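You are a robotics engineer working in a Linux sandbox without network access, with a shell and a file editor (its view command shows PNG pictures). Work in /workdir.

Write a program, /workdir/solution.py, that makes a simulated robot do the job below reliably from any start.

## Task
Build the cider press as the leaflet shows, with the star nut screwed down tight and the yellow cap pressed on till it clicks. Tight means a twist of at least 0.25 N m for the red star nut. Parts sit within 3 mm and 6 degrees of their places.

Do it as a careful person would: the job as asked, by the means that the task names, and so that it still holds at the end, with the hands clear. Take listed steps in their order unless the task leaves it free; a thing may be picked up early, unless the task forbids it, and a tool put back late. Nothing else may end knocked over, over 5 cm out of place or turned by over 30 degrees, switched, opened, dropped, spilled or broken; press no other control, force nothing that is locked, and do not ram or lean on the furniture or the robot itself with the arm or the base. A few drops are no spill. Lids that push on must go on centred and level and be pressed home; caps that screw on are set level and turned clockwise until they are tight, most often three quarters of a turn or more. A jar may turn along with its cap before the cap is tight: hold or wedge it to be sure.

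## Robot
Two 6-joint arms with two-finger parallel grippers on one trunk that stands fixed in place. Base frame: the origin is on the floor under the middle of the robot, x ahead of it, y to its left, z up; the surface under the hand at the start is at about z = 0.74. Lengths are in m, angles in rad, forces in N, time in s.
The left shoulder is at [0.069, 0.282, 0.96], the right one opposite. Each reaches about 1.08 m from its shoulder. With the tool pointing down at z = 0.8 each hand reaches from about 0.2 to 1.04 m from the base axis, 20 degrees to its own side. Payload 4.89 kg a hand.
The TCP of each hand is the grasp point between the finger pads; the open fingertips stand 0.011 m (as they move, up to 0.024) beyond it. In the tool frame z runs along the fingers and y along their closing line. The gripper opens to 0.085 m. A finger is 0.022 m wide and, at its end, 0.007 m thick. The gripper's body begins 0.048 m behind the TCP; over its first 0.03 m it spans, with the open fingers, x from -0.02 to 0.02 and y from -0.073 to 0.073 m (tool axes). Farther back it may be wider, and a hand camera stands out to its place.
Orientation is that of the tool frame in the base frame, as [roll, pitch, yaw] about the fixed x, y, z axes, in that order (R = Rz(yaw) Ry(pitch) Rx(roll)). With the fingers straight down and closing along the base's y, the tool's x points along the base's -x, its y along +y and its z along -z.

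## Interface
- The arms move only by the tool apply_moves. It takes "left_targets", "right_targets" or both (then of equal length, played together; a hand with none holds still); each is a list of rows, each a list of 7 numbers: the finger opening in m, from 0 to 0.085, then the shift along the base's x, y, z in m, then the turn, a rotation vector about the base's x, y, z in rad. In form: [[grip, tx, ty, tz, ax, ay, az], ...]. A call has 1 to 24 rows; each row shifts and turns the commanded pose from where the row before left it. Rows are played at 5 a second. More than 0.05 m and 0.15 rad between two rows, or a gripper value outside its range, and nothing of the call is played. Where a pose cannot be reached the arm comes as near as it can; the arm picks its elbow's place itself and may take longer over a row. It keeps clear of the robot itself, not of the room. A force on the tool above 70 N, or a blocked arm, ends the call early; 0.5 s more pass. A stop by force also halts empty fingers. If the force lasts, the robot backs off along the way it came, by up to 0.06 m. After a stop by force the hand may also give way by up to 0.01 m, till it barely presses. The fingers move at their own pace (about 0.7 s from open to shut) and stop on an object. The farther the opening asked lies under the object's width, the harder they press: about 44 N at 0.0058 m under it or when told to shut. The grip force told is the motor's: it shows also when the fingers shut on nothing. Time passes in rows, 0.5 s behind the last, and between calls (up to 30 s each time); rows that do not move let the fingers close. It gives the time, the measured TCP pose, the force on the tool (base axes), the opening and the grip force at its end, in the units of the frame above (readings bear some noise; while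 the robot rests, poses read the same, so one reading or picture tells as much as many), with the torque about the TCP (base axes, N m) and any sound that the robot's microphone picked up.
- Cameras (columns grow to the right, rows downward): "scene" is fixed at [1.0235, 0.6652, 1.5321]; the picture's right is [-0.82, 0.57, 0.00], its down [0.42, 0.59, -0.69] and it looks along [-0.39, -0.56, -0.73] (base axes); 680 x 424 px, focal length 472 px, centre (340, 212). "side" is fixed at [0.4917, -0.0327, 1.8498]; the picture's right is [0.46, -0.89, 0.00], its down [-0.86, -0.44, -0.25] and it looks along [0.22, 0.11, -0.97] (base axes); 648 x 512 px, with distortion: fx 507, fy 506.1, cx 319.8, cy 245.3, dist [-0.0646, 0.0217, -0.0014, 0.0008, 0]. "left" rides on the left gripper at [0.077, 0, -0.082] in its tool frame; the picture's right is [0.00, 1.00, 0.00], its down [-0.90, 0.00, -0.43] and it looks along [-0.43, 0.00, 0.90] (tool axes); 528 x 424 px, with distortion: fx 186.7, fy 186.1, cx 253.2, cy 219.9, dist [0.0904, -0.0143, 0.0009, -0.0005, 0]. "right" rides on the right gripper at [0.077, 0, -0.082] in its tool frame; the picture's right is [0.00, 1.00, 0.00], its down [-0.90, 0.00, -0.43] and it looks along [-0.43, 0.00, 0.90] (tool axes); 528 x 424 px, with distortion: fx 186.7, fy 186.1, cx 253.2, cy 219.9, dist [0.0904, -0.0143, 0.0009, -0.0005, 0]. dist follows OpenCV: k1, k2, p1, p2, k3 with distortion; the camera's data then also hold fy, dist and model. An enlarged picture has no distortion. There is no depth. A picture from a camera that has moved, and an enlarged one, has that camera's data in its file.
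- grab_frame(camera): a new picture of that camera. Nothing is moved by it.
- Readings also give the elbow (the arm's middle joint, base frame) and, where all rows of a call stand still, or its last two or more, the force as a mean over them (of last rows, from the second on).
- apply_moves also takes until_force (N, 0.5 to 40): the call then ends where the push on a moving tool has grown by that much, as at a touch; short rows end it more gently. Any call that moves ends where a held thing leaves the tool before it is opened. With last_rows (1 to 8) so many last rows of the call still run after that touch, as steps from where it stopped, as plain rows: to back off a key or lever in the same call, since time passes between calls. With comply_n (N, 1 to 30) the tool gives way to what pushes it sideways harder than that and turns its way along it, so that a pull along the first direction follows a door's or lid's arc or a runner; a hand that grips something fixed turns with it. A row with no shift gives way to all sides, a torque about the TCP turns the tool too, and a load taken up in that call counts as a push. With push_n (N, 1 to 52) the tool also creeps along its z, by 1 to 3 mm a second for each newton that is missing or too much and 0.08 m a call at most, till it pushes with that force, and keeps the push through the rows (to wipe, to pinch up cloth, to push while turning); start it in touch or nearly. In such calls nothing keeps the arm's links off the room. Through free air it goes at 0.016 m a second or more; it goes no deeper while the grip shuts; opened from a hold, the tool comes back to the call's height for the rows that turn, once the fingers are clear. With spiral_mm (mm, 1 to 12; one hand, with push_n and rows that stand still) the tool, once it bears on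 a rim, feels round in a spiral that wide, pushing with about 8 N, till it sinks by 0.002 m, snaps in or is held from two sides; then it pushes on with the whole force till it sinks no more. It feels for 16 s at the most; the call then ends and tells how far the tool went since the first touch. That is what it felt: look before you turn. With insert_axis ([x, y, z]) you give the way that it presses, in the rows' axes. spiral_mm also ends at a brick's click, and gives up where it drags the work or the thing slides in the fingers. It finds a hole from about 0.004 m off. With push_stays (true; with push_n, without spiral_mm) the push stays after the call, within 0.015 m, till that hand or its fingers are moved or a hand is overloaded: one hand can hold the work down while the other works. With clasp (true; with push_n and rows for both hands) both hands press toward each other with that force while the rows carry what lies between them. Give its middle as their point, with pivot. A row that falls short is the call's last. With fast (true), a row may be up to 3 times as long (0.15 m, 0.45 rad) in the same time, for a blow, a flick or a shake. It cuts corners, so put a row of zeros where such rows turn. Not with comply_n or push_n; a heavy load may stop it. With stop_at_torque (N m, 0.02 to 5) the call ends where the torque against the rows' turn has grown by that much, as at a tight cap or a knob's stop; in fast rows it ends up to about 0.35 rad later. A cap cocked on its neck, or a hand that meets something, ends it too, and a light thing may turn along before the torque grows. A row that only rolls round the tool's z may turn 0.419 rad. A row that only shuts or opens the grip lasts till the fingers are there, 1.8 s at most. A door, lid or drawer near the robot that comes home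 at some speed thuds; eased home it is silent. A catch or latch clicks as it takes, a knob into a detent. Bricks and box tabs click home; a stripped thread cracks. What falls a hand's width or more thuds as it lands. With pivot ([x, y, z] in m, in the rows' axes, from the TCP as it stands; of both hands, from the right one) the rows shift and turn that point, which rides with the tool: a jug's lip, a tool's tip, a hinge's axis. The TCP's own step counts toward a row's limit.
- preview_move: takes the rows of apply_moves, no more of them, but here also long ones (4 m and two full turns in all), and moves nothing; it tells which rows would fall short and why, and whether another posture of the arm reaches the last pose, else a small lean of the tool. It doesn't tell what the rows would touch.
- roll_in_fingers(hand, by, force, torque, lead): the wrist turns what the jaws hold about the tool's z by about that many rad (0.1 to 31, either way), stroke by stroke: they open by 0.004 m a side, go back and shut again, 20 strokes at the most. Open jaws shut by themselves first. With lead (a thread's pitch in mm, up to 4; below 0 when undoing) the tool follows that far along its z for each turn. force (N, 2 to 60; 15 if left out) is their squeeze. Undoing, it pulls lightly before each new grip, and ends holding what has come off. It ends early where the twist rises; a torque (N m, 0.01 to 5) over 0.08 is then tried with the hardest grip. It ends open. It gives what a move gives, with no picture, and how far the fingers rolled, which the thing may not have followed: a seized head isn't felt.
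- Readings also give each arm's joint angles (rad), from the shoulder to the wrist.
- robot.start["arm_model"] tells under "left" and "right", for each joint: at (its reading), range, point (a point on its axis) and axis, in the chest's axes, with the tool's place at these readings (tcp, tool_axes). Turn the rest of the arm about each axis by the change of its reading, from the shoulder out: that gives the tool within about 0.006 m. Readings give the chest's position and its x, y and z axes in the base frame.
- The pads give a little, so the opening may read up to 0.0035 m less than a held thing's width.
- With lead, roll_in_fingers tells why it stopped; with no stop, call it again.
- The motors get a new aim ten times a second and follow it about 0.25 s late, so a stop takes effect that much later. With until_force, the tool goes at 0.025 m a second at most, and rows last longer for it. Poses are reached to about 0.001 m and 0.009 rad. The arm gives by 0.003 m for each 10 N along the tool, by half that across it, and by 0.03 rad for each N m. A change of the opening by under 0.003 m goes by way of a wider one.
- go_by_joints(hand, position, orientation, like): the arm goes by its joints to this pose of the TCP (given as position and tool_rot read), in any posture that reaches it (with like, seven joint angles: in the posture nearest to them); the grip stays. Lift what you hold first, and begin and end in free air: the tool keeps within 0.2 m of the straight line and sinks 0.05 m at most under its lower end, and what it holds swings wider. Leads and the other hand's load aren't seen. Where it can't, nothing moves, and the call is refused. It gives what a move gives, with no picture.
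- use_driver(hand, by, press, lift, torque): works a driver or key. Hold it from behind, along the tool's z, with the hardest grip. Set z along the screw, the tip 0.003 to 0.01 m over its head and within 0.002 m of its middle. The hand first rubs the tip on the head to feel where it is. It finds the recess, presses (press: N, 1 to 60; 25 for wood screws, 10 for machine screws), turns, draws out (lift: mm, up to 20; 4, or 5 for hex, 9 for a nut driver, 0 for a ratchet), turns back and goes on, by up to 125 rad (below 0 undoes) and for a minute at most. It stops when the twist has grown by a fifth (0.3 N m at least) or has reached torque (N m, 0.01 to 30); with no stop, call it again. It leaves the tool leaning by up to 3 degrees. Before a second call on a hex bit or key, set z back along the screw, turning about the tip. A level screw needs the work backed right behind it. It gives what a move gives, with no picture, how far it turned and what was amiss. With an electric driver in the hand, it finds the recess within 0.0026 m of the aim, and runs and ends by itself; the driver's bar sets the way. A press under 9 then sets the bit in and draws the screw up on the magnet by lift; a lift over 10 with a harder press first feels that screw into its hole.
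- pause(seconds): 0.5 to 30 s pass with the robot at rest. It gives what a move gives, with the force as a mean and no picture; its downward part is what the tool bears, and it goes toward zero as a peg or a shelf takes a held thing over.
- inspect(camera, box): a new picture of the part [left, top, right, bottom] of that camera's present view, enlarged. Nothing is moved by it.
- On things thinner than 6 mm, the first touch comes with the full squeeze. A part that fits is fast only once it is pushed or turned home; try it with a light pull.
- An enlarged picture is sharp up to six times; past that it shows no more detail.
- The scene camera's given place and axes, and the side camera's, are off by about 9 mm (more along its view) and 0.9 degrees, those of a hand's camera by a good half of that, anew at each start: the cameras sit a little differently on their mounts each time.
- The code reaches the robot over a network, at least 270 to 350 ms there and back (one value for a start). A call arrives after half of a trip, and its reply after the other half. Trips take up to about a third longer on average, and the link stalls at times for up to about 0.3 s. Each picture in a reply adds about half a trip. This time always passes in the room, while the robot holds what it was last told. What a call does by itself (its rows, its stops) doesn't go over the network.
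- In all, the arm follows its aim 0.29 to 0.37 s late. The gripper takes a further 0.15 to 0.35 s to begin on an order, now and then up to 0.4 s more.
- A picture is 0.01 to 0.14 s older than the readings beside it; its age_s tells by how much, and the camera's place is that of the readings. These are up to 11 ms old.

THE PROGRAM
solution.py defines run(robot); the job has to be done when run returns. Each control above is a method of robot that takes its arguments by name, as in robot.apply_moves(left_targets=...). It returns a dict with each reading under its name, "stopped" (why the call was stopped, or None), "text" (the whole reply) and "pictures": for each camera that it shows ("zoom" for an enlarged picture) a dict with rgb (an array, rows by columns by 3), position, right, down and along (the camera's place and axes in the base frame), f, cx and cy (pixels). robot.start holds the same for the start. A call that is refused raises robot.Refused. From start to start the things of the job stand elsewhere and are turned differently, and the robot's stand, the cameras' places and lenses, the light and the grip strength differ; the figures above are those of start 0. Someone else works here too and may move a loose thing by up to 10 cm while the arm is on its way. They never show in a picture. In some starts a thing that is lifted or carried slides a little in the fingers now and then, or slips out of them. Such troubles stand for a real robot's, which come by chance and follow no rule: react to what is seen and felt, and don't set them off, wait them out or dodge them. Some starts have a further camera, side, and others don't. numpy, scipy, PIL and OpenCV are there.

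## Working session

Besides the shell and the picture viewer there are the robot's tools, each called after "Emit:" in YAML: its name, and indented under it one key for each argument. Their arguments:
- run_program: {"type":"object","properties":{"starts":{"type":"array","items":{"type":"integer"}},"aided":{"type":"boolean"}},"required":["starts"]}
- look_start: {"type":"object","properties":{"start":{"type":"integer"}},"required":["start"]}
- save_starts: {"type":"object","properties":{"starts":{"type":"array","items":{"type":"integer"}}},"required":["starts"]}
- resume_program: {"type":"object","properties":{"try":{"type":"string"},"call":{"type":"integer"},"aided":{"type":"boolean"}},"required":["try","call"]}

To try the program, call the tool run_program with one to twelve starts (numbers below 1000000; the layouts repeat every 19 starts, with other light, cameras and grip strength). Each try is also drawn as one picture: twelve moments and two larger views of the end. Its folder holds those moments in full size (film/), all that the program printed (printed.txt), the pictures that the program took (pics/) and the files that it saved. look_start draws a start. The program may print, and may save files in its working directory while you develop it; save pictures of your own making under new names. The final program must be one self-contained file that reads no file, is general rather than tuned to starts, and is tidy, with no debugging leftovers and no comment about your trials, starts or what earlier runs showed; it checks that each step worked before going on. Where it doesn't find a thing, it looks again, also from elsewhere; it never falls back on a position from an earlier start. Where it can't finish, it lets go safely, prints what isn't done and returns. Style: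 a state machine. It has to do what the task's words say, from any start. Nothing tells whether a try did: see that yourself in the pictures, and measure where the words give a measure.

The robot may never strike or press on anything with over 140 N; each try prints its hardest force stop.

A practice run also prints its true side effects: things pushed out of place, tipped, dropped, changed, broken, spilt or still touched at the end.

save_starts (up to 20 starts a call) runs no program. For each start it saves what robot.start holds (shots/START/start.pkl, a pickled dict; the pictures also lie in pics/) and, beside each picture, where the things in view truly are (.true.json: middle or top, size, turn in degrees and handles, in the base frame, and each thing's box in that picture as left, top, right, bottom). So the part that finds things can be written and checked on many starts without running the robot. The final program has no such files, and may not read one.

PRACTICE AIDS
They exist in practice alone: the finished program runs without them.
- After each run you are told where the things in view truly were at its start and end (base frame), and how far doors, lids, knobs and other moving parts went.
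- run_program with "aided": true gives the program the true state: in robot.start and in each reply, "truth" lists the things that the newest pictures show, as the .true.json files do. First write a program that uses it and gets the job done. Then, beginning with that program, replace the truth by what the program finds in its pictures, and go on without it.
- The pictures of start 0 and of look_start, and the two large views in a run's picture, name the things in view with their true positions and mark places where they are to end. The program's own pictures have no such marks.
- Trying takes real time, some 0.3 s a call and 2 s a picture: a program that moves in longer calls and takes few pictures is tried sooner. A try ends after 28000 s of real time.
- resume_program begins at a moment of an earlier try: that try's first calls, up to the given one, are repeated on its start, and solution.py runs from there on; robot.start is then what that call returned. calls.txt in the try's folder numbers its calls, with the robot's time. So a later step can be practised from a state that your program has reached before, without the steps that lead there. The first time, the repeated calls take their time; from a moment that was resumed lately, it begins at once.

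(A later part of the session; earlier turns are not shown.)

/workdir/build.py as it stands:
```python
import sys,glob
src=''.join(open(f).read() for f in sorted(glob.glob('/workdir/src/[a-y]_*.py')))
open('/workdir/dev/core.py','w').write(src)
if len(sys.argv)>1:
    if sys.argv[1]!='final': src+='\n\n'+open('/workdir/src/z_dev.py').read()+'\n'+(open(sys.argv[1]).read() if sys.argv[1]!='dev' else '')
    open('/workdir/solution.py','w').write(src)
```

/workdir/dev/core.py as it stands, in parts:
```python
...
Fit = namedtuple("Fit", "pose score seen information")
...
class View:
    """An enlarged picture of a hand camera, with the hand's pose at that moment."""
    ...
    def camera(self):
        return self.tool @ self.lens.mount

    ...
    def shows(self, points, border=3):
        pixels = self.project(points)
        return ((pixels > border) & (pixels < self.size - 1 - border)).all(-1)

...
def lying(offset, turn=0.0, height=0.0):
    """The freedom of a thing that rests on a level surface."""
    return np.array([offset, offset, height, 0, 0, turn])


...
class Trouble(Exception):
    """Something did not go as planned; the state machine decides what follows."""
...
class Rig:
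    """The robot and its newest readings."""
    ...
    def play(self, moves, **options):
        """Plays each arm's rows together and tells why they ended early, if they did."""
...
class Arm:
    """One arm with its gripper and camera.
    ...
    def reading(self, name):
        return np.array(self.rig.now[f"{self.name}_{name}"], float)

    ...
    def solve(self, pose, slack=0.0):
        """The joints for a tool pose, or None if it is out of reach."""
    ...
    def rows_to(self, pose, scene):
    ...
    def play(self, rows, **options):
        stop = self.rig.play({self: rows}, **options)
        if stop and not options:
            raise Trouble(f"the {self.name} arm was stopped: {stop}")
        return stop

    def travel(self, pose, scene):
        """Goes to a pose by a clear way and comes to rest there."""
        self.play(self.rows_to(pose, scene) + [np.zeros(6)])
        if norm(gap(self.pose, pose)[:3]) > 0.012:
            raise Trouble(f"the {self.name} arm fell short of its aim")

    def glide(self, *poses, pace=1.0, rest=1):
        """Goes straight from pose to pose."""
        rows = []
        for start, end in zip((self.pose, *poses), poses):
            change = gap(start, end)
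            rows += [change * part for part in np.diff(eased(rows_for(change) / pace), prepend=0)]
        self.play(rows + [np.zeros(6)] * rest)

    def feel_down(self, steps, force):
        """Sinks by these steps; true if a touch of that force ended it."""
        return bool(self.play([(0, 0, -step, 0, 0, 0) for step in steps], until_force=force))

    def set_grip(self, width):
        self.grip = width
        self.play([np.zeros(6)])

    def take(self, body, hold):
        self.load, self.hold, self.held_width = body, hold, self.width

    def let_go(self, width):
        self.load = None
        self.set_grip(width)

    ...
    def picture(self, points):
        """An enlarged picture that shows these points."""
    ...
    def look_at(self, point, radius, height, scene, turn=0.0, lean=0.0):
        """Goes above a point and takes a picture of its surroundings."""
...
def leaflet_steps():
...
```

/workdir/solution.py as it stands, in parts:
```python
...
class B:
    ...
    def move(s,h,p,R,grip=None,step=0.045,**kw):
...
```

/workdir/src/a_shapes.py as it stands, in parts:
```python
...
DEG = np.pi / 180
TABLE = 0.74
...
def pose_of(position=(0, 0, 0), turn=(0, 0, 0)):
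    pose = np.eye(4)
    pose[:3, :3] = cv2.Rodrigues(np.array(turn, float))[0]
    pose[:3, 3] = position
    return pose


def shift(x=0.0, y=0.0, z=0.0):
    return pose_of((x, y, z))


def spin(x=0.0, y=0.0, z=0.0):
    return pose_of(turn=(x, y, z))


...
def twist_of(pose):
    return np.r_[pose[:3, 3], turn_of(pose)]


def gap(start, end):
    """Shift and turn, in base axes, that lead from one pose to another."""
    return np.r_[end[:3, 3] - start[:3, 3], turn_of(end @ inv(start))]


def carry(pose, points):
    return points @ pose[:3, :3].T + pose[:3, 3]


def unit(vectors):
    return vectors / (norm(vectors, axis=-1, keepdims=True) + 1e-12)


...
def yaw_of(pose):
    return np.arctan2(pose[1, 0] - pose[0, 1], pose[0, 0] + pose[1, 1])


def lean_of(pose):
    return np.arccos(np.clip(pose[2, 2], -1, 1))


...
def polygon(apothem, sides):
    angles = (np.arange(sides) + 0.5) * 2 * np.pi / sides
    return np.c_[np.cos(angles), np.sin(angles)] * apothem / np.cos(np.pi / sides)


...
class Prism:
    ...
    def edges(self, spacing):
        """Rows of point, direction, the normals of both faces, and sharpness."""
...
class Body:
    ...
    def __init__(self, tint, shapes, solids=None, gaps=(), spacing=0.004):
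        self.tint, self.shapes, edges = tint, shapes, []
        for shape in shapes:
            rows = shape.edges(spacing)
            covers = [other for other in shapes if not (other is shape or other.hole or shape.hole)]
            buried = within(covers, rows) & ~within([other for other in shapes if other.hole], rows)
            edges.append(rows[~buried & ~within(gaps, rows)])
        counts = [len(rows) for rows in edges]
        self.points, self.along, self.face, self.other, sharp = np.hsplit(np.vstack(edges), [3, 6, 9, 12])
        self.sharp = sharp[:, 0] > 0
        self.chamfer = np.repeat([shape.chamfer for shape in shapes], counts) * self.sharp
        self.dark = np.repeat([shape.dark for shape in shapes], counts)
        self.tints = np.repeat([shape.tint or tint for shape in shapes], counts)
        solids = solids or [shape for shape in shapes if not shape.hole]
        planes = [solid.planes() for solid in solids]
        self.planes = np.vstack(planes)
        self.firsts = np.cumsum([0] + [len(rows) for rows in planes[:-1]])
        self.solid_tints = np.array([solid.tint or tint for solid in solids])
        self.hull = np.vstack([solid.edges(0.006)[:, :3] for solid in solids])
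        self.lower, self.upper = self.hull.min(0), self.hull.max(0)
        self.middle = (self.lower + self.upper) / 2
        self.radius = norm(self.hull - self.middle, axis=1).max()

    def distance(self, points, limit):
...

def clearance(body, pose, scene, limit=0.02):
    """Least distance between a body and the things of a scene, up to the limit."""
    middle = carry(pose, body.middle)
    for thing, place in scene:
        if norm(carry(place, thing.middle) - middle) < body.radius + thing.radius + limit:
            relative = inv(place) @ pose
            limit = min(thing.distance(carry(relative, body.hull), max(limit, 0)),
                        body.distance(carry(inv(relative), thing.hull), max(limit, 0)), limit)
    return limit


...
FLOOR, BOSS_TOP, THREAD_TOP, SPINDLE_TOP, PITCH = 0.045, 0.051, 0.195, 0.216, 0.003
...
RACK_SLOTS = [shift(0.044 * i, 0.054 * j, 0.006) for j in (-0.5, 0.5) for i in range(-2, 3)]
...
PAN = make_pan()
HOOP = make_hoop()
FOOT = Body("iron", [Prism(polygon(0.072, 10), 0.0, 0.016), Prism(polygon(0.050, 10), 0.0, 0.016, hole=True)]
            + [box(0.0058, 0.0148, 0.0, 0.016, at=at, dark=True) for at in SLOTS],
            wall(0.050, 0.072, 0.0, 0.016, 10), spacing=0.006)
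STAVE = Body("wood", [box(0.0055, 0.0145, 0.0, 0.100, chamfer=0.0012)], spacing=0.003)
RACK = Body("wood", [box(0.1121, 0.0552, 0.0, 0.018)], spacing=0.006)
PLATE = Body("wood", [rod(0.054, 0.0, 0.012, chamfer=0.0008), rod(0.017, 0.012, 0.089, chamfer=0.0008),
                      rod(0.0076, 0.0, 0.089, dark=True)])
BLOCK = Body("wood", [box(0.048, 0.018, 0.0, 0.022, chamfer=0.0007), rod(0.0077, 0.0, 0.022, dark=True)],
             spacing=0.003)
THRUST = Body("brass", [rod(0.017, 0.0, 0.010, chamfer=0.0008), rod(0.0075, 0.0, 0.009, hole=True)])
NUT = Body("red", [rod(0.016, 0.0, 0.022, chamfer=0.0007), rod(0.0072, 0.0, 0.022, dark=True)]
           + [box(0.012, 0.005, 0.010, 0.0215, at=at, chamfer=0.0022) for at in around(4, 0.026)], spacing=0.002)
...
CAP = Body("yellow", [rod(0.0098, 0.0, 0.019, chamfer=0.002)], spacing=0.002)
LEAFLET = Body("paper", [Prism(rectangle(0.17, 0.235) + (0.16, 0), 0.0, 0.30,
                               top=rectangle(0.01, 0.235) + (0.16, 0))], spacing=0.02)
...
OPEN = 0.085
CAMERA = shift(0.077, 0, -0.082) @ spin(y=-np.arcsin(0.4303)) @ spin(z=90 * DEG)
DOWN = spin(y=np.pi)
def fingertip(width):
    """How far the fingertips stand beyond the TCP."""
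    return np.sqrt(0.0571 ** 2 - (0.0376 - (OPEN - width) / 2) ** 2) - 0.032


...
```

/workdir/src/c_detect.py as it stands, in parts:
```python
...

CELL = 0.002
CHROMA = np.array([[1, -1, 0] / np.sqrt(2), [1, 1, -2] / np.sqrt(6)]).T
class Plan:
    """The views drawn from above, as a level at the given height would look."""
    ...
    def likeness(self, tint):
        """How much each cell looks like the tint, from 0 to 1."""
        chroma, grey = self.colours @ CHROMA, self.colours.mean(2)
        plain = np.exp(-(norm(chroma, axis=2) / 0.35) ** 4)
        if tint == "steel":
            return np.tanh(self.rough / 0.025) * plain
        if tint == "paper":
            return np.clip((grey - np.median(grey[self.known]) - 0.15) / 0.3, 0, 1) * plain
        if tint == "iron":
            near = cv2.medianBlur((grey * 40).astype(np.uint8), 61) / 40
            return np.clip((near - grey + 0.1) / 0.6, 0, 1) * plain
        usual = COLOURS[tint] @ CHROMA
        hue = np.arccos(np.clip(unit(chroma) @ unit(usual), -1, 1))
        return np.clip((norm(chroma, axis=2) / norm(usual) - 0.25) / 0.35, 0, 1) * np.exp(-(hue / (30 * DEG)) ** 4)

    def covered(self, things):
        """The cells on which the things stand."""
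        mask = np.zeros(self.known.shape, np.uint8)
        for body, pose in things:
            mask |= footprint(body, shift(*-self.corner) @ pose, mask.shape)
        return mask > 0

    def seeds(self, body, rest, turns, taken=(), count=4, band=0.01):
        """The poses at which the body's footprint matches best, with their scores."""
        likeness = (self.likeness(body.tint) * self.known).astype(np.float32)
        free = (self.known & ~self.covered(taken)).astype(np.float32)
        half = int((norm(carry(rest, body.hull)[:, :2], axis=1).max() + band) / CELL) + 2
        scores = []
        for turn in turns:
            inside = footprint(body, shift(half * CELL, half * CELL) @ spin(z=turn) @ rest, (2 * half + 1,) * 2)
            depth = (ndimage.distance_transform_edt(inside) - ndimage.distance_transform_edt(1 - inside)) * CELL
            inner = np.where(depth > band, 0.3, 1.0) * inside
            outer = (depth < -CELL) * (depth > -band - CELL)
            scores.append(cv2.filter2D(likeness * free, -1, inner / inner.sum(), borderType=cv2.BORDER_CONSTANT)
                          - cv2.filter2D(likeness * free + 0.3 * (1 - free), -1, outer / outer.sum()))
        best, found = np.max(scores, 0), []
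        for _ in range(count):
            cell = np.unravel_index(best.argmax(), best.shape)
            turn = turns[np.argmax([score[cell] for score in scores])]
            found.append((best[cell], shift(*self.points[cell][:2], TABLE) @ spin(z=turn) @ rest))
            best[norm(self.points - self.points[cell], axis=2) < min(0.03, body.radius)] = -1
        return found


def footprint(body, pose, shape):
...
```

```bash
cd /workdir && python3 - <<'EOF'
p='src/a_shapes.py'; s=open(p).read()
s=s.replace('''        self.hull = np.vstack([solid.edges(0.006)[:, :3] for solid in solids])
        self.lower''','''        self.hull = np.vstack([solid.edges(0.006)[:, :3] for solid in solids])
        self.bound()

    def bound(self):
        self.lower''')
s=s.replace('''def clearance(body''','''class Group(Body):
    """Things that are fitted as one, in the axes of the given pose."""

    def __init__(self, origin, things):
        parts = [(body, inv(origin) @ pose) for body, pose in things]
        for name in ("points", "hull"):
            setattr(self, name, np.vstack([carry(pose, getattr(body, name)) for body, pose in parts]))
        for name in ("along", "face", "other"):
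            setattr(self, name, np.vstack([getattr(body, name) @ pose[:3, :3].T for body, pose in parts]))
        for name in ("sharp", "chamfer", "dark", "tints", "solid_tints"):
            setattr(self, name, np.concatenate([getattr(body, name) for body, _ in parts]))
        self.planes = np.vstack([(body.planes * (1, 1, 1, -1)) @ inv(pose) * (1, 1, 1, -1) for body, pose in parts])
        starts = np.cumsum([0] + [len(body.planes) for body, _ in parts])
        self.firsts = np.concatenate([body.firsts + start for (body, _), start in zip(parts, starts)])
        self.bound()


class Thing:
    """A body and where it is; the pose is None as long as that is not known."""

    def __init__(self, body, pose=None):
        self.body, self.pose = body, pose

    def __iter__(self):
        return iter((self.body, self.pose))

    def outline(self, margin=0.0):
        points = self.body.hull + margin * unit(self.body.hull - self.body.middle)
        return carry(self.pose, points)


def clearance(body''')
open(p,'w').write(s)
p='src/c_detect.py'; s=open(p).read()
s=s.replace("CELL = 0.002","CELL = 0.003")
a=s.index("        likeness = (self.likeness"); b=s.index("        best, found = np.max")
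s=s[:a]+'''        free = self.known & ~self.covered(taken)
        likeness = np.where(free, self.likeness(body.tint), 0.25).astype(np.float32)
        half = int((norm(carry(rest, body.hull)[:, :2], axis=1).max() + band) / CELL) + 2
        scores = []
        for turn in turns:
            inside = footprint(body, shift(half * CELL, half * CELL) @ spin(z=turn) @ rest, (2 * half + 1,) * 2)
            depth = (ndimage.distance_transform_edt(inside) - ndimage.distance_transform_edt(1 - inside)) * CELL
            inner = np.where(depth > band, 0.3, 1.0) * inside
            outer = (depth < -1.1 * CELL) * (depth > -band - CELL)
            scores.append(cv2.filter2D(likeness, -1, np.float32(inner / inner.sum() - outer / outer.sum())))
'''+s[b:]
s=s.replace("cv2.medianBlur((grey * 40).astype(np.uint8), 61)","cv2.medianBlur((grey * 40).astype(np.uint8), 41)")
s+='''

def detect(plan, views, body, turns, scene, rest=np.eye(4)):
    """The best place in the views for a body that is not yet in the scene, and its score."""
    period = 2 * np.pi / (turns or 1)
    angles = np.linspace(0, period, int(period * min(16, body.radius / 0.006)) if turns else 1, endpoint=False)
    best = Fit(None, 0.0, 0, None)
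    for likeness, pose in plan.seeds(body, rest, angles, scene):
        if likeness > 0.12:
            shown = [view.shows(carry(pose, body.hull)).mean() - norm(view.camera[:2, 3] - pose[:2, 3]) for view in views]
            found = fit([views[np.argmax(shown)]], body, pose, lying(0.006, 0.06 * bool(turns), 0.003), 0.008, scene)
            score = found.score * min(1, likeness / 0.35, found.seen / 30)
            if score > best.score:
                best = found._replace(score=score)
    return best
'''
open(p,'w').write(s)
EOF
cat > src/f_job.py <<'EOF'


# ---------------------------------------------------------------- the job

class Job:
    """The state machine. Each state is a method that returns the next state."""

    def __init__(self, robot):
        self.rig = Rig(robot)
        self.steps = leaflet_steps()
        self.pan, self.rack, self.leaflet = Thing(PAN), Thing(RACK), Thing(LEAFLET)
        self.parts = {step.body: Thing(step.body) for step in self.steps if step.body is not STAVE}
        self.racked, self.built = [], []
        self.step = self.part = self.move = None
        self.tries = 0

    def run(self):
        state = self.survey
        while state:
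            try:
                state = state()
            except Trouble as trouble:
                print(f"{self.step.name if self.step else 'survey'}: {trouble}")
                state = self.recover

    # What is where

    def scene(self, *without):
        things = [self.pan, self.rack, self.leaflet, *self.built, *self.racked, *self.parts.values()]
        return [thing for thing in dict.fromkeys(things) if thing.pose is not None and thing not in without]

    def track(self, views, things, freedom, span, extra=()):
        """Fits things as one to the views and moves them there if they are recognised."""
        origin = things[0].pose
        found = fit(views, Group(origin, things), origin, freedom, span, [*self.scene(*things), *extra])
        if found.score < 0.45 or found.seen < 30:
            return False
        for thing in things:
            thing.pose = found.pose @ inv(origin) @ thing.pose
        return True

    def park(self, *arms):
        moves = {arm: arm.rows_to(arm.rest, self.scene()) for arm in arms if norm(gap(arm.pose, arm.rest)[:3]) > 0.05}
        if moves:
            self.rig.play(moves)

    def sweep(self, turn=0.0):
        """Pictures of the whole table, taken by both hands from above."""
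        views = []
        for x, y, z, lean in ((0.52, 0.17, 1.14, 0.12), (0.71, 0.19, 1.16, -0.2), (0.73, 0.47, 1.16, -0.2), (0.52, 0.47, 1.14, 0.12)):
            self.rig.play({arm: arm.rows_to(shift(x, y * arm.side, z) @ spin(y=lean) @ spin(z=turn * arm.side) @ DOWN,
                                            self.scene()) + [np.zeros(6)] for arm in self.rig.arms})
            for arm in self.rig.arms:
                views.append(arm.picture(carry(arm.pose @ CAMERA, np.array([(-0.6, -0.8, 1), (0.6, 0.14, 1)]))))
        return views

    # States

    def survey(self):
        self.rig.play({arm: [np.r_[0, 0, 0.04, 0, 0, 0]] * 2 for arm in self.rig.arms})
        self.views = self.sweep()
        found = detect(Plan(self.views, 0.05), self.views, PAN, 1, [])
        if found.score < 0.4:
            raise Trouble("the pan is not in sight")
        self.pan.pose = shift(*found.pose[:2, 3], TABLE) @ spin(z=yaw_of(found.pose))
        return self.calibrate

    def calibrate(self):
        views = []
        for arm in self.rig.arms:
            for turn, height, lean in ((0.0, 0.33, 0.0), (1.7, 0.27, 0.1), (0.0, 0.26, 0.35), (-1.7, 0.27, 0.1)):
                views.append(arm.look_at(self.pan.pose[:3, 3] + (0, 0, FLOOR), 0.14, height - FLOOR, self.scene(), turn, lean))
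            self.park(arm)
        self.pan.pose, scores = calibrate(views, self.pan.pose, [])
        print("calibration", np.round(scores, 2))
        return self.take_stock

    def take_stock(self):
        plan = Plan(self.views, 0.015)
        turns = {step.body: None if step.round else len(step.turns) for step in self.steps} | {RACK: 2}
        for thing in (self.rack, *sorted(self.parts.values(), key=lambda thing: -thing.body.radius)):
            found = detect(plan, self.views, thing.body, turns[thing.body], self.scene())
            if found.score > 0.5:
                thing.pose = shift(*found.pose[:2, 3], TABLE) @ spin(z=yaw_of(found.pose))
                if thing is self.rack:
                    self.racked = [Thing(STAVE, thing.pose @ slot) for slot in RACK_SLOTS]
        left = self.rig.arms[0].base[:2]
        self.steps[2:12] = sorted(self.steps[2:12], key=lambda step: -norm((self.pan.pose @ step.seat)[:2, 3] - left))
        return self.next_step

    def next_step(self):
        if not self.steps:
            return self.finish
        self.step, self.tries = self.steps.pop(0), 0
        if self.step.body is STAVE:
            self.part = min(self.racked, key=lambda thing: norm(thing.pose[:2, 3] - self.rig.arms[0].base[:2]))
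        else:
            self.part = self.parts[self.step.body]
        return self.pick if self.part.pose is not None else self.find

    def seat(self):
        """Where the present part belongs."""
        if self.step.body is STAVE and self.parts[FOOT] in self.built:
            return self.parts[FOOT].pose @ shift(z=-FLOOR) @ self.step.seat
        return self.pan.pose @ self.step.seat

    def find(self):
        raise Trouble("not found")

    def pick(self):
        step, part = self.step, self.part
        self.move = move = plan_move(self.rig.arms, step, part.pose, self.seat(), self.scene(part))
        if move is None:
            raise Trouble("no grasp is in reach")
        arm, grasp = move.arm, move.turn @ move.grasp.tool
        self.park(*(other for other in self.rig.arms if other is not arm))
        arm.grip = move.grasp.opening
        arm.travel(shift(z=0.045) @ part.pose @ grasp, self.scene())
        things = [self.rack, *self.racked] if part in self.racked else [part]
        view = arm.picture(part.outline(0.03 if part in self.racked else 0.012))
        if not self.track([view], things, lying(0.003, 0 if step.round else 0.04), 0.006):
            raise Trouble("it is not where it was")
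        if part in self.racked:
            self.track([view], [part], lying(0.0005, 0.005), 0.001)
        arm.glide(shift(z=0.027) @ part.pose @ grasp, rest=0)
        if arm.feel_down([0.027], 8):
            raise Trouble("the fingers met something on their way down")
        arm.set_grip(0.0)
        if abs(arm.width - move.grasp.width + 0.0005) > 0.0025:
            raise Trouble("the fingers did not close on it")
        error = twist_of(inv(arm.pose) @ part.pose @ grasp) * (1, 0, 1, 0, 1, 0)
        arm.take(step.body, pose_of(error[:3], error[3:]) @ inv(move.grasp.tool))
        part.pose = None
        if part in self.racked:
            self.racked.remove(part)
        arm.glide(shift(z=0.03) @ arm.pose, pace=0.3, rest=0)
        return self.place

    def aim(self, height):
        """The tool's pose that holds the part this far above its seat."""
        return shift(z=height) @ self.seat() @ self.move.seat @ inv(self.move.arm.hold)

    def height(self):
        arm = self.move.arm
        return (arm.pose @ arm.hold)[2, 3] - self.seat()[2, 3]

    def review(self):
        """Looks how the part sits in the fingers and where the press stands."""
        arm, body = self.move.arm, self.step.body
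        held = Thing(body, arm.pose @ arm.hold)
        around_seat = carry(self.pan.pose, np.c_[polygon(0.08, 12), np.full(12, 0.06 if body is not CAP else 0.1)])
        view = arm.picture(np.r_[held.outline(0.008), around_seat])
        held.pose = view.tool @ arm.hold
        pads = view.tool @ shift(z=fingertip(arm.width) - 0.008)
        firm, slid = (fit([view], body, held.pose, freedom, span, self.scene(), pads) for freedom, span in (
            ((0.0006, 0.0004, 0.0004, 0.006, 0.008, 0.006), 0.002), ((0.004, 0.0004, 0.004, 0.008, 0.08, 0.008), 0.012)))
        found = slid if slid.score > firm.score + 0.06 else firm
        if found.score > 0.35:
            held.pose, arm.hold = found.pose, inv(view.tool) @ found.pose
        if not self.track([view], [self.pan, *self.built], lying(0.001, 0.01), 0.004, [held]):
            raise Trouble("the press is not where it was")
        if body is STAVE and self.parts[FOOT] in self.built:
            self.track([view], [self.parts[FOOT]], lying(0.0005, 0.01), 0.001, [held])

    def place(self):
        step, arm, grasp = self.step, self.move.arm, self.move.grasp
        arm.travel(self.aim(step.entries[0] + 0.01), self.scene())
        for offset in ((0, 0), (0, 0), (1.5, 0), (-1.5, 0), (0, 1.5), (0, -1.5)):
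            self.review()
            nudge = pose_of(self.seat()[:3, :2] @ offset / 1000)
            arm.glide(nudge @ self.aim(step.entries[0] + 0.003), rest=0)
            if self.lower():
                return self.screw if step.body is NUT else self.press if step.body is CAP else self.release
            arm.glide(self.aim(step.entries[0] + 0.004), pace=0.5)
        raise Trouble("it does not go onto its seat")

    def lower(self):
        """Lowers the part along its way, slowly where it may touch; true if it got to the end."""
        step, arm, early = self.step, self.move.arm, self.move.grasp.early
        for _ in range(4):
            height, steps = self.height(), []
            while height > early - 0.006:
                nearest = min(height - entry for entry in (*step.entries, early, -1) if height > entry - 0.004)
                steps.append(0.0015 if nearest < 0.0045 else min(0.04, nearest - 0.003))
                height -= steps[-1]
            touched = arm.feel_down(steps, 6)
            if self.height() < early + (0.003 if step.body in (NUT, CAP) else 0.002):
                return touched
            push = arm.reading("contact_force")[:2]
            if self.height() > step.entries[0] - 0.002:
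                return False
            arm.glide(shift(*push / 6000, 0.0005) @ arm.pose, rest=0)
        return False

    def screw(self):
        arm = self.move.arm
        for _ in range(14):
            roll = arm.solve(arm.pose, slack=0.5)[5]
            count = int(np.ceil((roll + 2.6) / 0.3))
            stop = arm.play([(0, 0, 0, 0, 0, -(roll + 2.6) / count)] * count, push_n=5, stop_at_torque=0.2)
            if stop:
                break
            arm.load = None
            arm.set_grip(OPEN)
            back = np.floor((2.75 - arm.solve(arm.pose, slack=0.5)[5]) / (np.pi / 2)) * np.pi / 2
            nut = arm.pose @ arm.hold
            arm.glide(shift(z=0.018) @ arm.pose, rest=0)
            arm.play([(0, 0, 0, 0, 0, back / 12)] * 12 + [np.zeros(6)])
            self.part.pose = nut @ spin(z=back)
            self.track([arm.picture(self.part.outline(0.01))], [self.part], lying(0.001, 0.03, 0.002), 0.004)
            arm.glide(self.part.pose @ inv(arm.hold), pace=0.5)
            arm.set_grip(0.0)
            self.part.pose = None
        for _ in range(4):
            arm.play([(0, 0, 0, 0, 0, -0.015)] * 20, stop_at_torque=0.15)
            if abs(arm.reading("wrist_torque")[2]) > 0.35:
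                break
        return self.release

    def press(self):
        arm = self.move.arm
        for force in (8, 15, 22, 30):
            arm.play([np.zeros(6)] * 5, push_n=force)
        return self.release

    def release(self):
        arm = self.move.arm
        arm.let_go(self.move.grasp.opening)
        self.part.pose = self.seat() @ (self.move.seat if self.step.body is not FOOT else np.eye(4))
        if self.step.body is NUT:
            self.part.pose = self.seat() @ spin(z=yaw_of(inv(self.seat()) @ arm.pose @ arm.hold))
        arm.glide(shift(z=0.05) @ arm.pose, pace=0.5)
        return self.check

    def check(self):
        arm, part = self.move.arm, self.part
        view = arm.picture(part.outline(0.015))
        self.track([view], [part], (0.0007, 0.0007, 0.002, 0.015, 0.015, 0 if self.step.round else 0.02), 0.004)
        self.built.append(part)
        return self.next_step

    def recover(self):
        for arm in self.rig.arms:
            if arm.load or arm.grip < 0.01:
                arm.let_go(min(OPEN, arm.width + 0.012))
        if self.move:
            self.move.arm.glide(shift(z=0.06) @ self.move.arm.pose)
        return self.next_step

    def finish(self):
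        self.park(*self.rig.arms)


def run(robot):
    Job(robot).run()
EOF
cat > src/z_dev.py <<'EOF'
# ================= development only =================
import pickle, time, traceback, base64, zlib
np.set_printoptions(precision=2, suppress=True, linewidth=200)
_LOG = []
_FITS = []
_BODIES = {v: k for k, v in list(globals().items()) if isinstance(v, Body)}
_DEV = dict(n=0, clock=0, truth=[], job=None, setup=None, resume=None)
_print = print
def log(*a):
    _LOG.append(' '.join(map(str, a)))
def print(*a):
    log('PRINT', *a); _print('%d' % _DEV['n'], *a)
def _p(p):
    return '[%.1f %.1f %.1f y%.1f l%.1f]' % (*(p[:3, 3] * 1e3), yaw_of(p) / DEG, lean_of(p) / DEG)
def _tw(t):
    return '(%.1f %.1f %.1f | %.1f %.1f %.1f)' % (*(t[:3] * 1e3), *(t[3:] / DEG))
class _Robot:
    def __init__(s, r):
        s.r, s.start, s.Refused = r, r.start, r.Refused
    def __getattr__(s, name):
        def call(**kw):
            _DEV['n'] += 1
            rep = getattr(s.r, name)(**kw)
            if rep.get('truth') is not None and rep.get('pictures'): _DEV['truth'] = rep['truth']
            if name == 'inspect':
                return rep
            for h in ('left', 'right'):
                if h + '_targets' in kw or kw.get('hand') == h:
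                    rows = np.array(kw.get(h + '_targets', [[0] * 7]))
                    opts = {k: v for k, v in kw.items() if 'targets' not in k}
                    text = rep['text']
                    extra = ' '.join(l for l in text.split('\n') if not l.startswith(('left_', 'right_', 'chest', 'clock')))[:260]
                    log('  #%d t%.0f %s %s n%d g%.0f sum%s %s -> %s w%.1f gf%.0f F%s T%s %s' % (
                        _DEV['n'], rep['clock'], name[:5], h[0], len(rows), rows[-1, 0] * 1e3, _tw(rows[:, 1:].sum(0)), opts or '',
                        np.round(np.array(rep[h + '_position']) * 1e3, 1), rep[h + '_width'] * 1e3, rep[h + '_grasp_force'],
                        np.array(rep[h + '_contact_force']), np.array(rep[h + '_wrist_torque']), extra))
            _DEV['clock'] = rep.get('clock', 0)
            return rep
        return call
_view_init = View.__init__
def _vi(s, *a):
    _view_init(s, *a); s.n = _DEV['n']
View.__init__ = _vi
_group_init = Group.__init__
def _gi(s, origin, things):
    _group_init(s, origin, things); s.items = [(_BODIES[b], inv(origin) @ p) for b, p in things]
Group.__init__ = _gi
_fit = fit
_TN = dict(PAN='pan', FOOT='foot', STAVE='stave', HOOP='hoop', PLATE='plate', BLOCK='block', THRUST='thrust')
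def fit(views, body, pose, freedom, span, scene=(), frame=None):
    f = _fit(views, body, pose, freedom, span, scene, frame)
    items = getattr(body, 'items', None) or [(_BODIES[body], np.eye(4))]
    name = items[0][0]
    _FITS.append(dict(views=[(v.n, v.lens.mount, v.width) for v in views], items=items, start=pose, pose=f.pose, score=f.score, freedom=freedom, span=span,
                      frame=frame, scene=[(_BODIES[b], p) for b, p in scene], state=_DEV.get('state')))
    if _DEV.get('state') not in ('survey', 'calibrate', 'take_stock'):
        tr = ''
        c = carry(f.pose, globals()[name].middle)
        T = [t for t in _DEV['truth'] if name in _TN and _TN[name] in t['name'] and views[-1].n == _DEV['n']]
        if T:
            t = min(T, key=lambda t: norm(t['centre'] - c)); tr = 'truth-fit %s yaw %s tilt %s' % (np.round((t['centre'] - c) * 1e3, 1), t['yaw'], t['tilt'])
        d = gap(pose, f.pose) if frame is None else twist_of(inv(frame) @ f.pose @ inv(pose) @ frame)
        log('  #%d fit %s%s s%.2f n%d %s d%s %s' % (views[0].n, name, '+%d' % (len(items) - 1) if len(items) > 1 else '', f.score, f.seen, _p(f.pose), _tw(d), tr))
    return f
_feel = Arm.feel_down
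def _fd(s, steps, force):
    r = _feel(s, steps, force); j = _DEV['job']
    if s.load and j.step:
        log('     height %.1f off %s' % (j.height() * 1e3, _tw(gap(j.seat() @ j.move.seat, s.pose @ s.hold))))
    return r
Arm.feel_down = _fd
def _wrap(name):
    f = getattr(Job, name)
    def g(s):
        _DEV['state'] = name
        log('== %s %s  #%d t%.0f cpu%.0f' % (name, s.step.name if s.step else '', _DEV['n'], _DEV['clock'], time.process_time()))
        r = f(s)
        if name in ('take_stock', 'calibrate'):
            log([(_BODIES[t.body], None if t.pose is None else _p(t.pose)) for t in (s.pan, s.rack, s.leaflet, *s.parts.values())])
            log([_tw(twist_of(inv(CAMERA) @ a.lens.mount)) for a in s.rig.arms])
            if name == 'take_stock' and _DEV['setup']: return _DEV['setup'](s) or r
        return r
    g.__name__ = name
    setattr(Job, name, g)
for _n in ('survey', 'calibrate', 'take_stock', 'next_step', 'find', 'pick', 'place', 'screw', 'press', 'release', 'check', 'recover', 'finish', 'tighten', 'push_home', 'put_down', 'inspect_press', 'give_up'):
    if hasattr(Job, _n): _wrap(_n)
_plan = plan_move
def plan_move(*a, **k):
    m = _plan(*a, **k)
    if m: log('  plan', m.arm.name, 'tilt %.0f w%.0f early %.1f' % (np.degrees(np.arcsin(-m.grasp.tool[2, 0])), m.grasp.width * 1e3, m.grasp.early * 1e3))
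    return m
def run(robot):
    try:
        job = _DEV['job'] = Job(_Robot(robot))
        job.run()
    except Exception:
        print(traceback.format_exc()[-900:])
    finally:
        _print('end t%.0f calls %d' % (_DEV['clock'], _DEV['n']))
        open('log.txt', 'w').write('\n'.join(_LOG) + '\n')
        pickle.dump(_FITS, open('fits.pkl', 'wb'))
EOF
cat > dev/x1.py <<'EOF'
def _setup(j):
    p=j.rig.robot.start['left_position']
    keep={'a':['strainer','foot ring','stave'],'b':['pressing plate','pressure block','thrust ring','star nut','yellow cap'],'c':[]}
    mode='a' if abs(p[0]-.5492)<.002 or abs(p[0]-.5582)<.002 else 'b' if abs(p[0]-.6231)<.002 or abs(p[0]-.5171)<.002 else 'c'
    j.steps=[s for s in j.steps if s.name in keep[mode]][:5]
_DEV['setup']=_setup
EOF
python3 build.py dev/x1.py && python3 -c "
import solution"
```

```text
(no output)
```

Emit:
run_program:
  starts: [0,4,5,1,6,16]
  aided: true

```text
start 0: the program ran to its end; ended at 348 s after 164 calls; force stops 0; side effects: none; picture: runs/006_start0/film.png
truly, at the start (base frame, m): cider press pan middle [0.736, 0.096, 0.848], turned -86.0 degrees; slotted foot ring middle [0.518, 0.295, 0.748], turned 176.0 degrees; oak stave middle [0.671, 0.486, 0.796], turned -81.0 degrees; oak stave middle [0.678, 0.442, 0.796], turned -81.0 degrees; oak stave middle [0.684, 0.399, 0.796], turned -81.0 degrees; oak stave middle [0.691, 0.355, 0.796], turned -81.0 degrees; oak stave middle [0.698, 0.312, 0.796], turned -81.0 degrees; oak stave middle [0.724, 0.494, 0.796], turned -81.0 degrees; oak stave middle [0.731, 0.451, 0.796], turned -81.0 degrees; oak stave middle [0.738, 0.407, 0.796], turned -81.0 degrees; oak stave middle [0.745, 0.364, 0.796], turned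 -81.0 degrees; oak stave middle [0.751, 0.32, 0.796], turned -81.0 degrees; top hoop middle [0.776, -0.109, 0.748], turned -8.0 degrees; pressing plate middle [0.723, -0.366, 0.785], turned -106.0 degrees; pressure block middle [0.56, 0.042, 0.751], turned -119.0 degrees; thrust ring middle [0.562, -0.16, 0.745], turned 6.0 degrees
truly, at the end (base frame, m): cider press pan middle [0.736, 0.096, 0.848], turned -86.0 degrees; slotted foot ring middle [0.747, 0.097, 0.793], turned 94.0 degrees; oak stave middle [0.807, 0.082, 0.835], turned 166.0 degrees; oak stave middle [0.787, 0.049, 0.835], turned -50.0 degrees; oak stave middle [0.804, 0.119, 0.835], turned -158.0 degrees; oak stave middle [0.691, 0.355, 0.796], turned -81.0 degrees; oak stave middle [0.698, 0.312, 0.796], turned -81.0 degrees; oak stave middle [0.724, 0.494, 0.796], turned -81.0 degrees; oak stave middle [0.731, 0.451, 0.796], turned -81.0 degrees; oak stave middle [0.738, 0.407, 0.796], turned -81.0 degrees; oak stave middle [0.745, 0.364, 0.796], turned -81.0 degrees; oak stave middle [0.751, 0.32, 0.796], turned -81.0 degrees; top hoop middle [0.776, -0.109, 0.748], turned -8.0 degrees; pressing plate middle [0.723, -0.366, 0.785], turned -106.0 degrees; pressure block middle [0.56, 0.042, 0.751], turned -119.0 degrees; thrust ring middle [0.562, -0.16, 0.745], turned 6.0 degrees
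32 calibration [0.85 0.47 0.81 0.68 0.88 0.81 0.82 0.82]
105 strainer: it does not go onto its seat
end t348 calls 164

start 4: the program ran to its end; ended at 169 s after 70 calls; force stops 0; side effects: none; picture: runs/006_start4/film.png
truly, at the start (base frame, m): cider press pan middle [0.666, 0.12, 0.848], turned -89.0 degrees; slotted foot ring middle [0.585, 0.31, 0.748], turned -86.0 degrees; oak stave middle [0.791, 0.436, 0.796], turned -89.0 degrees; oak stave middle [0.792, 0.392, 0.796], turned -89.0 degrees; oak stave middle [0.793, 0.348, 0.796], turned -89.0 degrees; oak stave middle [0.794, 0.304, 0.796], turned -89.0 degrees; oak stave middle [0.795, 0.26, 0.796], turned -89.0 degrees; oak stave middle [0.845, 0.438, 0.796], turned -89.0 degrees; oak stave middle [0.846, 0.394, 0.796], turned -89.0 degrees; oak stave middle [0.847, 0.35, 0.796], turned -89.0 degrees; oak stave middle [0.848, 0.306, 0.796], turned -89.0 degrees; oak stave middle [0.849, 0.262, 0.796], turned -89.0 degrees; top hoop middle [0.706, -0.087, 0.748], turned -10.0 degrees; pressing plate middle [0.712, -0.279, 0.785], turned 18.0 degrees; pressure block middle [0.494, -0.207, 0.751], turned -176.0 degrees; thrust ring middle [0.499, -0.054, 0.745], turned -162.0 degrees
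truly, at the end (base frame, m): cider press pan middle [0.666, 0.12, 0.848], turned -89.0 degrees; slotted foot ring middle [0.585, 0.31, 0.748], turned -86.0 degrees; oak stave middle [0.734, 0.143, 0.835], turned -161.0 degrees; oak stave middle [0.792, 0.392, 0.796], turned -89.0 degrees; oak stave middle [0.793, 0.348, 0.796], turned -89.0 degrees; oak stave middle [0.794, 0.304, 0.796], turned -89.0 degrees; oak stave middle [0.795, 0.26, 0.796], turned -89.0 degrees; oak stave middle [0.845, 0.438, 0.796], turned -89.0 degrees; oak stave middle [0.846, 0.394, 0.796], turned -89.0 degrees; oak stave middle [0.847, 0.35, 0.796], turned -89.0 degrees; oak stave middle [0.848, 0.306, 0.796], turned -89.0 degrees; oak stave middle [0.849, 0.262, 0.796], turned -89.0 degrees; top hoop middle [0.706, -0.087, 0.748], turned -10.0 degrees; pressing plate middle [0.712, -0.279, 0.785], turned 18.0 degrees; pressure block middle [0.494, -0.207, 0.751], turned -176.0 degrees; thrust ring middle [0.499, -0.054, 0.745], turned -162.0 degrees
32 calibration [0.81 0.64 0.71 0.71 0.81 0.77 0.63 0.68]
49 foot ring: it is not where it was
52 stave: it is not where it was
55 stave: it is not where it was
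end t169 calls 70

start 5: the program ran to its end; ended at 441 s after 207 calls; force stops 0; side effects: none; picture: runs/006_start5/film.png
truly, at the start (base frame, m): cider press pan middle [0.54, -0.03, 0.848], turned -90.0 degrees; slotted foot ring middle [0.441, 0.211, 0.748], turned -81.0 degrees; oak stave middle [0.643, 0.349, 0.796], turned -107.0 degrees; oak stave middle [0.631, 0.306, 0.796], turned -107.0 degrees; oak stave middle [0.618, 0.264, 0.796], turned -107.0 degrees; oak stave middle [0.606, 0.222, 0.796], turned -107.0 degrees; oak stave middle [0.593, 0.18, 0.796], turned -107.0 degrees; oak stave middle [0.695, 0.333, 0.796], turned -107.0 degrees; oak stave middle [0.682, 0.291, 0.796], turned -107.0 degrees; oak stave middle [0.67, 0.249, 0.796], turned -107.0 degrees; oak stave middle [0.657, 0.207, 0.796], turned -107.0 degrees; oak stave middle [0.645, 0.164, 0.796], turned -107.0 degrees; top hoop middle [0.574, -0.228, 0.748], turned -9.0 degrees; pressing plate middle [0.635, -0.434, 0.785], turned 119.0 degrees; pressure block middle [0.394, -0.252, 0.751], turned 63.0 degrees; thrust ring middle [0.404, -0.48, 0.745], turned 120.0 degrees
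truly, at the end (base frame, m): cider press pan middle [0.54, -0.03, 0.848], turned -91.0 degrees; slotted foot ring middle [0.441, 0.211, 0.748], turned -81.0 degrees; oak stave middle [0.643, 0.349, 0.796], turned -107.0 degrees; oak stave middle [0.631, 0.306, 0.796], turned -107.0 degrees; oak stave middle [0.618, 0.264, 0.796], turned -107.0 degrees; oak stave middle [0.606, 0.222, 0.796], turned -107.0 degrees; oak stave middle [0.593, 0.18, 0.796], turned -107.0 degrees; oak stave middle [0.695, 0.333, 0.796], turned -107.0 degrees; oak stave middle [0.682, 0.291, 0.796], turned -107.0 degrees; oak stave middle [0.67, 0.249, 0.796], turned -107.0 degrees; oak stave middle [0.657, 0.207, 0.796], turned -107.0 degrees; oak stave middle [0.645, 0.164, 0.796], turned -107.0 degrees; top hoop middle [0.574, -0.228, 0.748], turned -9.0 degrees; pressing plate middle [0.552, -0.031, 0.835], turned 168.0 degrees; pressure block middle [0.552, -0.03, 0.891], turned 89.0 degrees; thrust ring middle [0.553, -0.03, 0.907], turned -151.0 degrees
31 calibration [0.86 0.74 0.74 0.79 0.85 0.82 0.65 0.77]
end t441 calls 207

start 1: the program ran to its end; ended at 404 s after 168 calls; force stops 0; side effects: none; picture: runs/006_start1/film.png
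truly, at the start (base frame, m): cider press pan middle [0.708, 0.015, 0.848], turned -68.0 degrees; slotted foot ring middle [0.548, 0.247, 0.748], turned -95.0 degrees; oak stave middle [0.758, 0.386, 0.796], turned -109.0 degrees; oak stave middle [0.744, 0.344, 0.796], turned -109.0 degrees; oak stave middle [0.729, 0.302, 0.796], turned -109.0 degrees; oak stave middle [0.715, 0.261, 0.796], turned -109.0 degrees; oak stave middle [0.701, 0.219, 0.796], turned -109.0 degrees; oak stave middle [0.809, 0.368, 0.796], turned -109.0 degrees; oak stave middle [0.795, 0.326, 0.796], turned -109.0 degrees; oak stave middle [0.781, 0.285, 0.796], turned -109.0 degrees; oak stave middle [0.766, 0.243, 0.796], turned -109.0 degrees; oak stave middle [0.752, 0.202, 0.796], turned -109.0 degrees; top hoop middle [0.712, -0.258, 0.748], turned 68.0 degrees; pressing plate middle [0.585, -0.454, 0.785], turned 95.0 degrees; pressure block middle [0.516, 0.032, 0.751], turned 109.0 degrees; thrust ring middle [0.533, -0.091, 0.745], turned 5.0 degrees
truly, at the end (base frame, m): cider press pan middle [0.708, 0.015, 0.848], turned -68.0 degrees; slotted foot ring middle [0.548, 0.247, 0.748], turned -95.0 degrees; oak stave middle [0.758, 0.386, 0.796], turned -109.0 degrees; oak stave middle [0.744, 0.344, 0.796], turned -109.0 degrees; oak stave middle [0.729, 0.302, 0.796], turned -109.0 degrees; oak stave middle [0.715, 0.261, 0.796], turned -109.0 degrees; oak stave middle [0.701, 0.219, 0.796], turned -109.0 degrees; oak stave middle [0.809, 0.368, 0.796], turned -109.0 degrees; oak stave middle [0.795, 0.326, 0.796], turned -109.0 degrees; oak stave middle [0.781, 0.285, 0.796], turned -109.0 degrees; oak stave middle [0.766, 0.243, 0.796], turned -109.0 degrees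; oak stave middle [0.752, 0.202, 0.796], turned -109.0 degrees; top hoop middle [0.712, -0.258, 0.748], turned 68.0 degrees; pressing plate middle [0.719, 0.02, 0.835], turned 164.0 degrees; pressure block middle [0.719, 0.019, 0.891], turned 112.0 degrees; thrust ring middle [0.719, 0.02, 0.907], turned 20.0 degrees
32 calibration [0.85 0.54 0.81 0.53 0.87 0.77 0.76 0.82]
165 yellow cap: the left hand lost what it held
end t404 calls 168

start 6: the program ran to its end; ended at 71 s after 32 calls; force stops 0; side effects: none; picture: runs/006_start6/film.png
truly, at the start (base frame, m): cider press pan middle [0.362, 0.202, 0.848], turned -160.0 degrees; slotted foot ring middle [0.429, 0.529, 0.748], turned 104.0 degrees; oak stave middle [0.541, 0.374, 0.796], turned -90.0 degrees; oak stave middle [0.541, 0.33, 0.796], turned -90.0 degrees; oak stave middle [0.541, 0.286, 0.796], turned -90.0 degrees; oak stave middle [0.541, 0.242, 0.796], turned -90.0 degrees; oak stave middle [0.541, 0.198, 0.796], turned -90.0 degrees; oak stave middle [0.595, 0.374, 0.796], turned -90.0 degrees; oak stave middle [0.595, 0.33, 0.796], turned -90.0 degrees; oak stave middle [0.595, 0.286, 0.796], turned -90.0 degrees; oak stave middle [0.595, 0.242, 0.796], turned -90.0 degrees; oak stave middle [0.595, 0.198, 0.796], turned -90.0 degrees; top hoop middle [0.543, -0.084, 0.748], turned -176.0 degrees; pressing plate middle [0.573, -0.287, 0.785], turned -160.0 degrees; pressure block middle [0.342, -0.132, 0.751], turned 46.0 degrees; thrust ring middle [0.319, -0.014, 0.745], turned 159.0 degrees
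truly, at the end (base frame, m): cider press pan middle [0.362, 0.202, 0.848], turned -160.0 degrees; slotted foot ring middle [0.429, 0.529, 0.748], turned 104.0 degrees; oak stave middle [0.541, 0.374, 0.796], turned -90.0 degrees; oak stave middle [0.541, 0.33, 0.796], turned -90.0 degrees; oak stave middle [0.541, 0.286, 0.796], turned -90.0 degrees; oak stave middle [0.541, 0.242, 0.796], turned -90.0 degrees; oak stave middle [0.541, 0.198, 0.796], turned -90.0 degrees; oak stave middle [0.595, 0.374, 0.796], turned -90.0 degrees; oak stave middle [0.595, 0.33, 0.796], turned -90.0 degrees; oak stave middle [0.595, 0.286, 0.796], turned -90.0 degrees; oak stave middle [0.595, 0.242, 0.796], turned -90.0 degrees; oak stave middle [0.595, 0.198, 0.796], turned -90.0 degrees; top hoop middle [0.543, -0.084, 0.748], turned -176.0 degrees; pressing plate middle [0.573, -0.287, 0.785], turned -160.0 degrees; pressure block middle [0.342, -0.132, 0.751], turned 46.0 degrees; thrust ring middle [0.319, -0.014, 0.745], turned 159.0 degrees
32 calibration [0.86 0.66 0.73 0.75 0.81 0.76 0.74 0.77]
end t70 calls 32

start 16: the program ran to its end; ended at 72 s after 33 calls; force stops 0; side effects: none; picture: runs/006_start16/film.png
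truly, at the start (base frame, m): cider press pan middle [0.76, -0.037, 0.848], turned -92.0 degrees; slotted foot ring middle [0.614, 0.328, 0.748], turned -80.0 degrees; oak stave middle [0.917, 0.289, 0.796], turned -127.0 degrees; oak stave middle [0.891, 0.253, 0.796], turned -127.0 degrees; oak stave middle [0.864, 0.218, 0.796], turned -127.0 degrees; oak stave middle [0.838, 0.183, 0.796], turned -127.0 degrees; oak stave middle [0.811, 0.148, 0.796], turned -127.0 degrees; oak stave middle [0.96, 0.256, 0.796], turned -127.0 degrees; oak stave middle [0.934, 0.221, 0.796], turned -127.0 degrees; oak stave middle [0.908, 0.186, 0.796], turned -127.0 degrees; oak stave middle [0.881, 0.151, 0.796], turned -127.0 degrees; oak stave middle [0.855, 0.115, 0.796], turned -127.0 degrees; top hoop middle [0.742, -0.265, 0.748], turned -69.0 degrees; pressing plate middle [0.756, -0.493, 0.785], turned -7.0 degrees; pressure block middle [0.551, -0.264, 0.751], turned 120.0 degrees; thrust ring middle [0.545, 0.015, 0.745], turned 99.0 degrees
truly, at the end (base frame, m): cider press pan middle [0.76, -0.037, 0.848], turned -92.0 degrees; slotted foot ring middle [0.614, 0.328, 0.748], turned -80.0 degrees; oak stave middle [0.917, 0.289, 0.796], turned -127.0 degrees; oak stave middle [0.891, 0.253, 0.796], turned -127.0 degrees; oak stave middle [0.864, 0.218, 0.796], turned -127.0 degrees; oak stave middle [0.838, 0.183, 0.796], turned -127.0 degrees; oak stave middle [0.811, 0.148, 0.796], turned -127.0 degrees; oak stave middle [0.96, 0.256, 0.796], turned -127.0 degrees; oak stave middle [0.934, 0.221, 0.796], turned -127.0 degrees; oak stave middle [0.908, 0.186, 0.796], turned -127.0 degrees; oak stave middle [0.881, 0.151, 0.796], turned -127.0 degrees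; oak stave middle [0.855, 0.115, 0.796], turned -127.0 degrees; top hoop middle [0.742, -0.265, 0.748], turned -69.0 degrees; pressing plate middle [0.756, -0.493, 0.785], turned -7.0 degrees; pressure block middle [0.551, -0.264, 0.751], turned 120.0 degrees; thrust ring middle [0.545, 0.015, 0.745], turned 99.0 degrees
33 calibration [0.9  0.57 0.7  0.68 0.86 0.8  0.7  0.65]
end t71 calls 33
```

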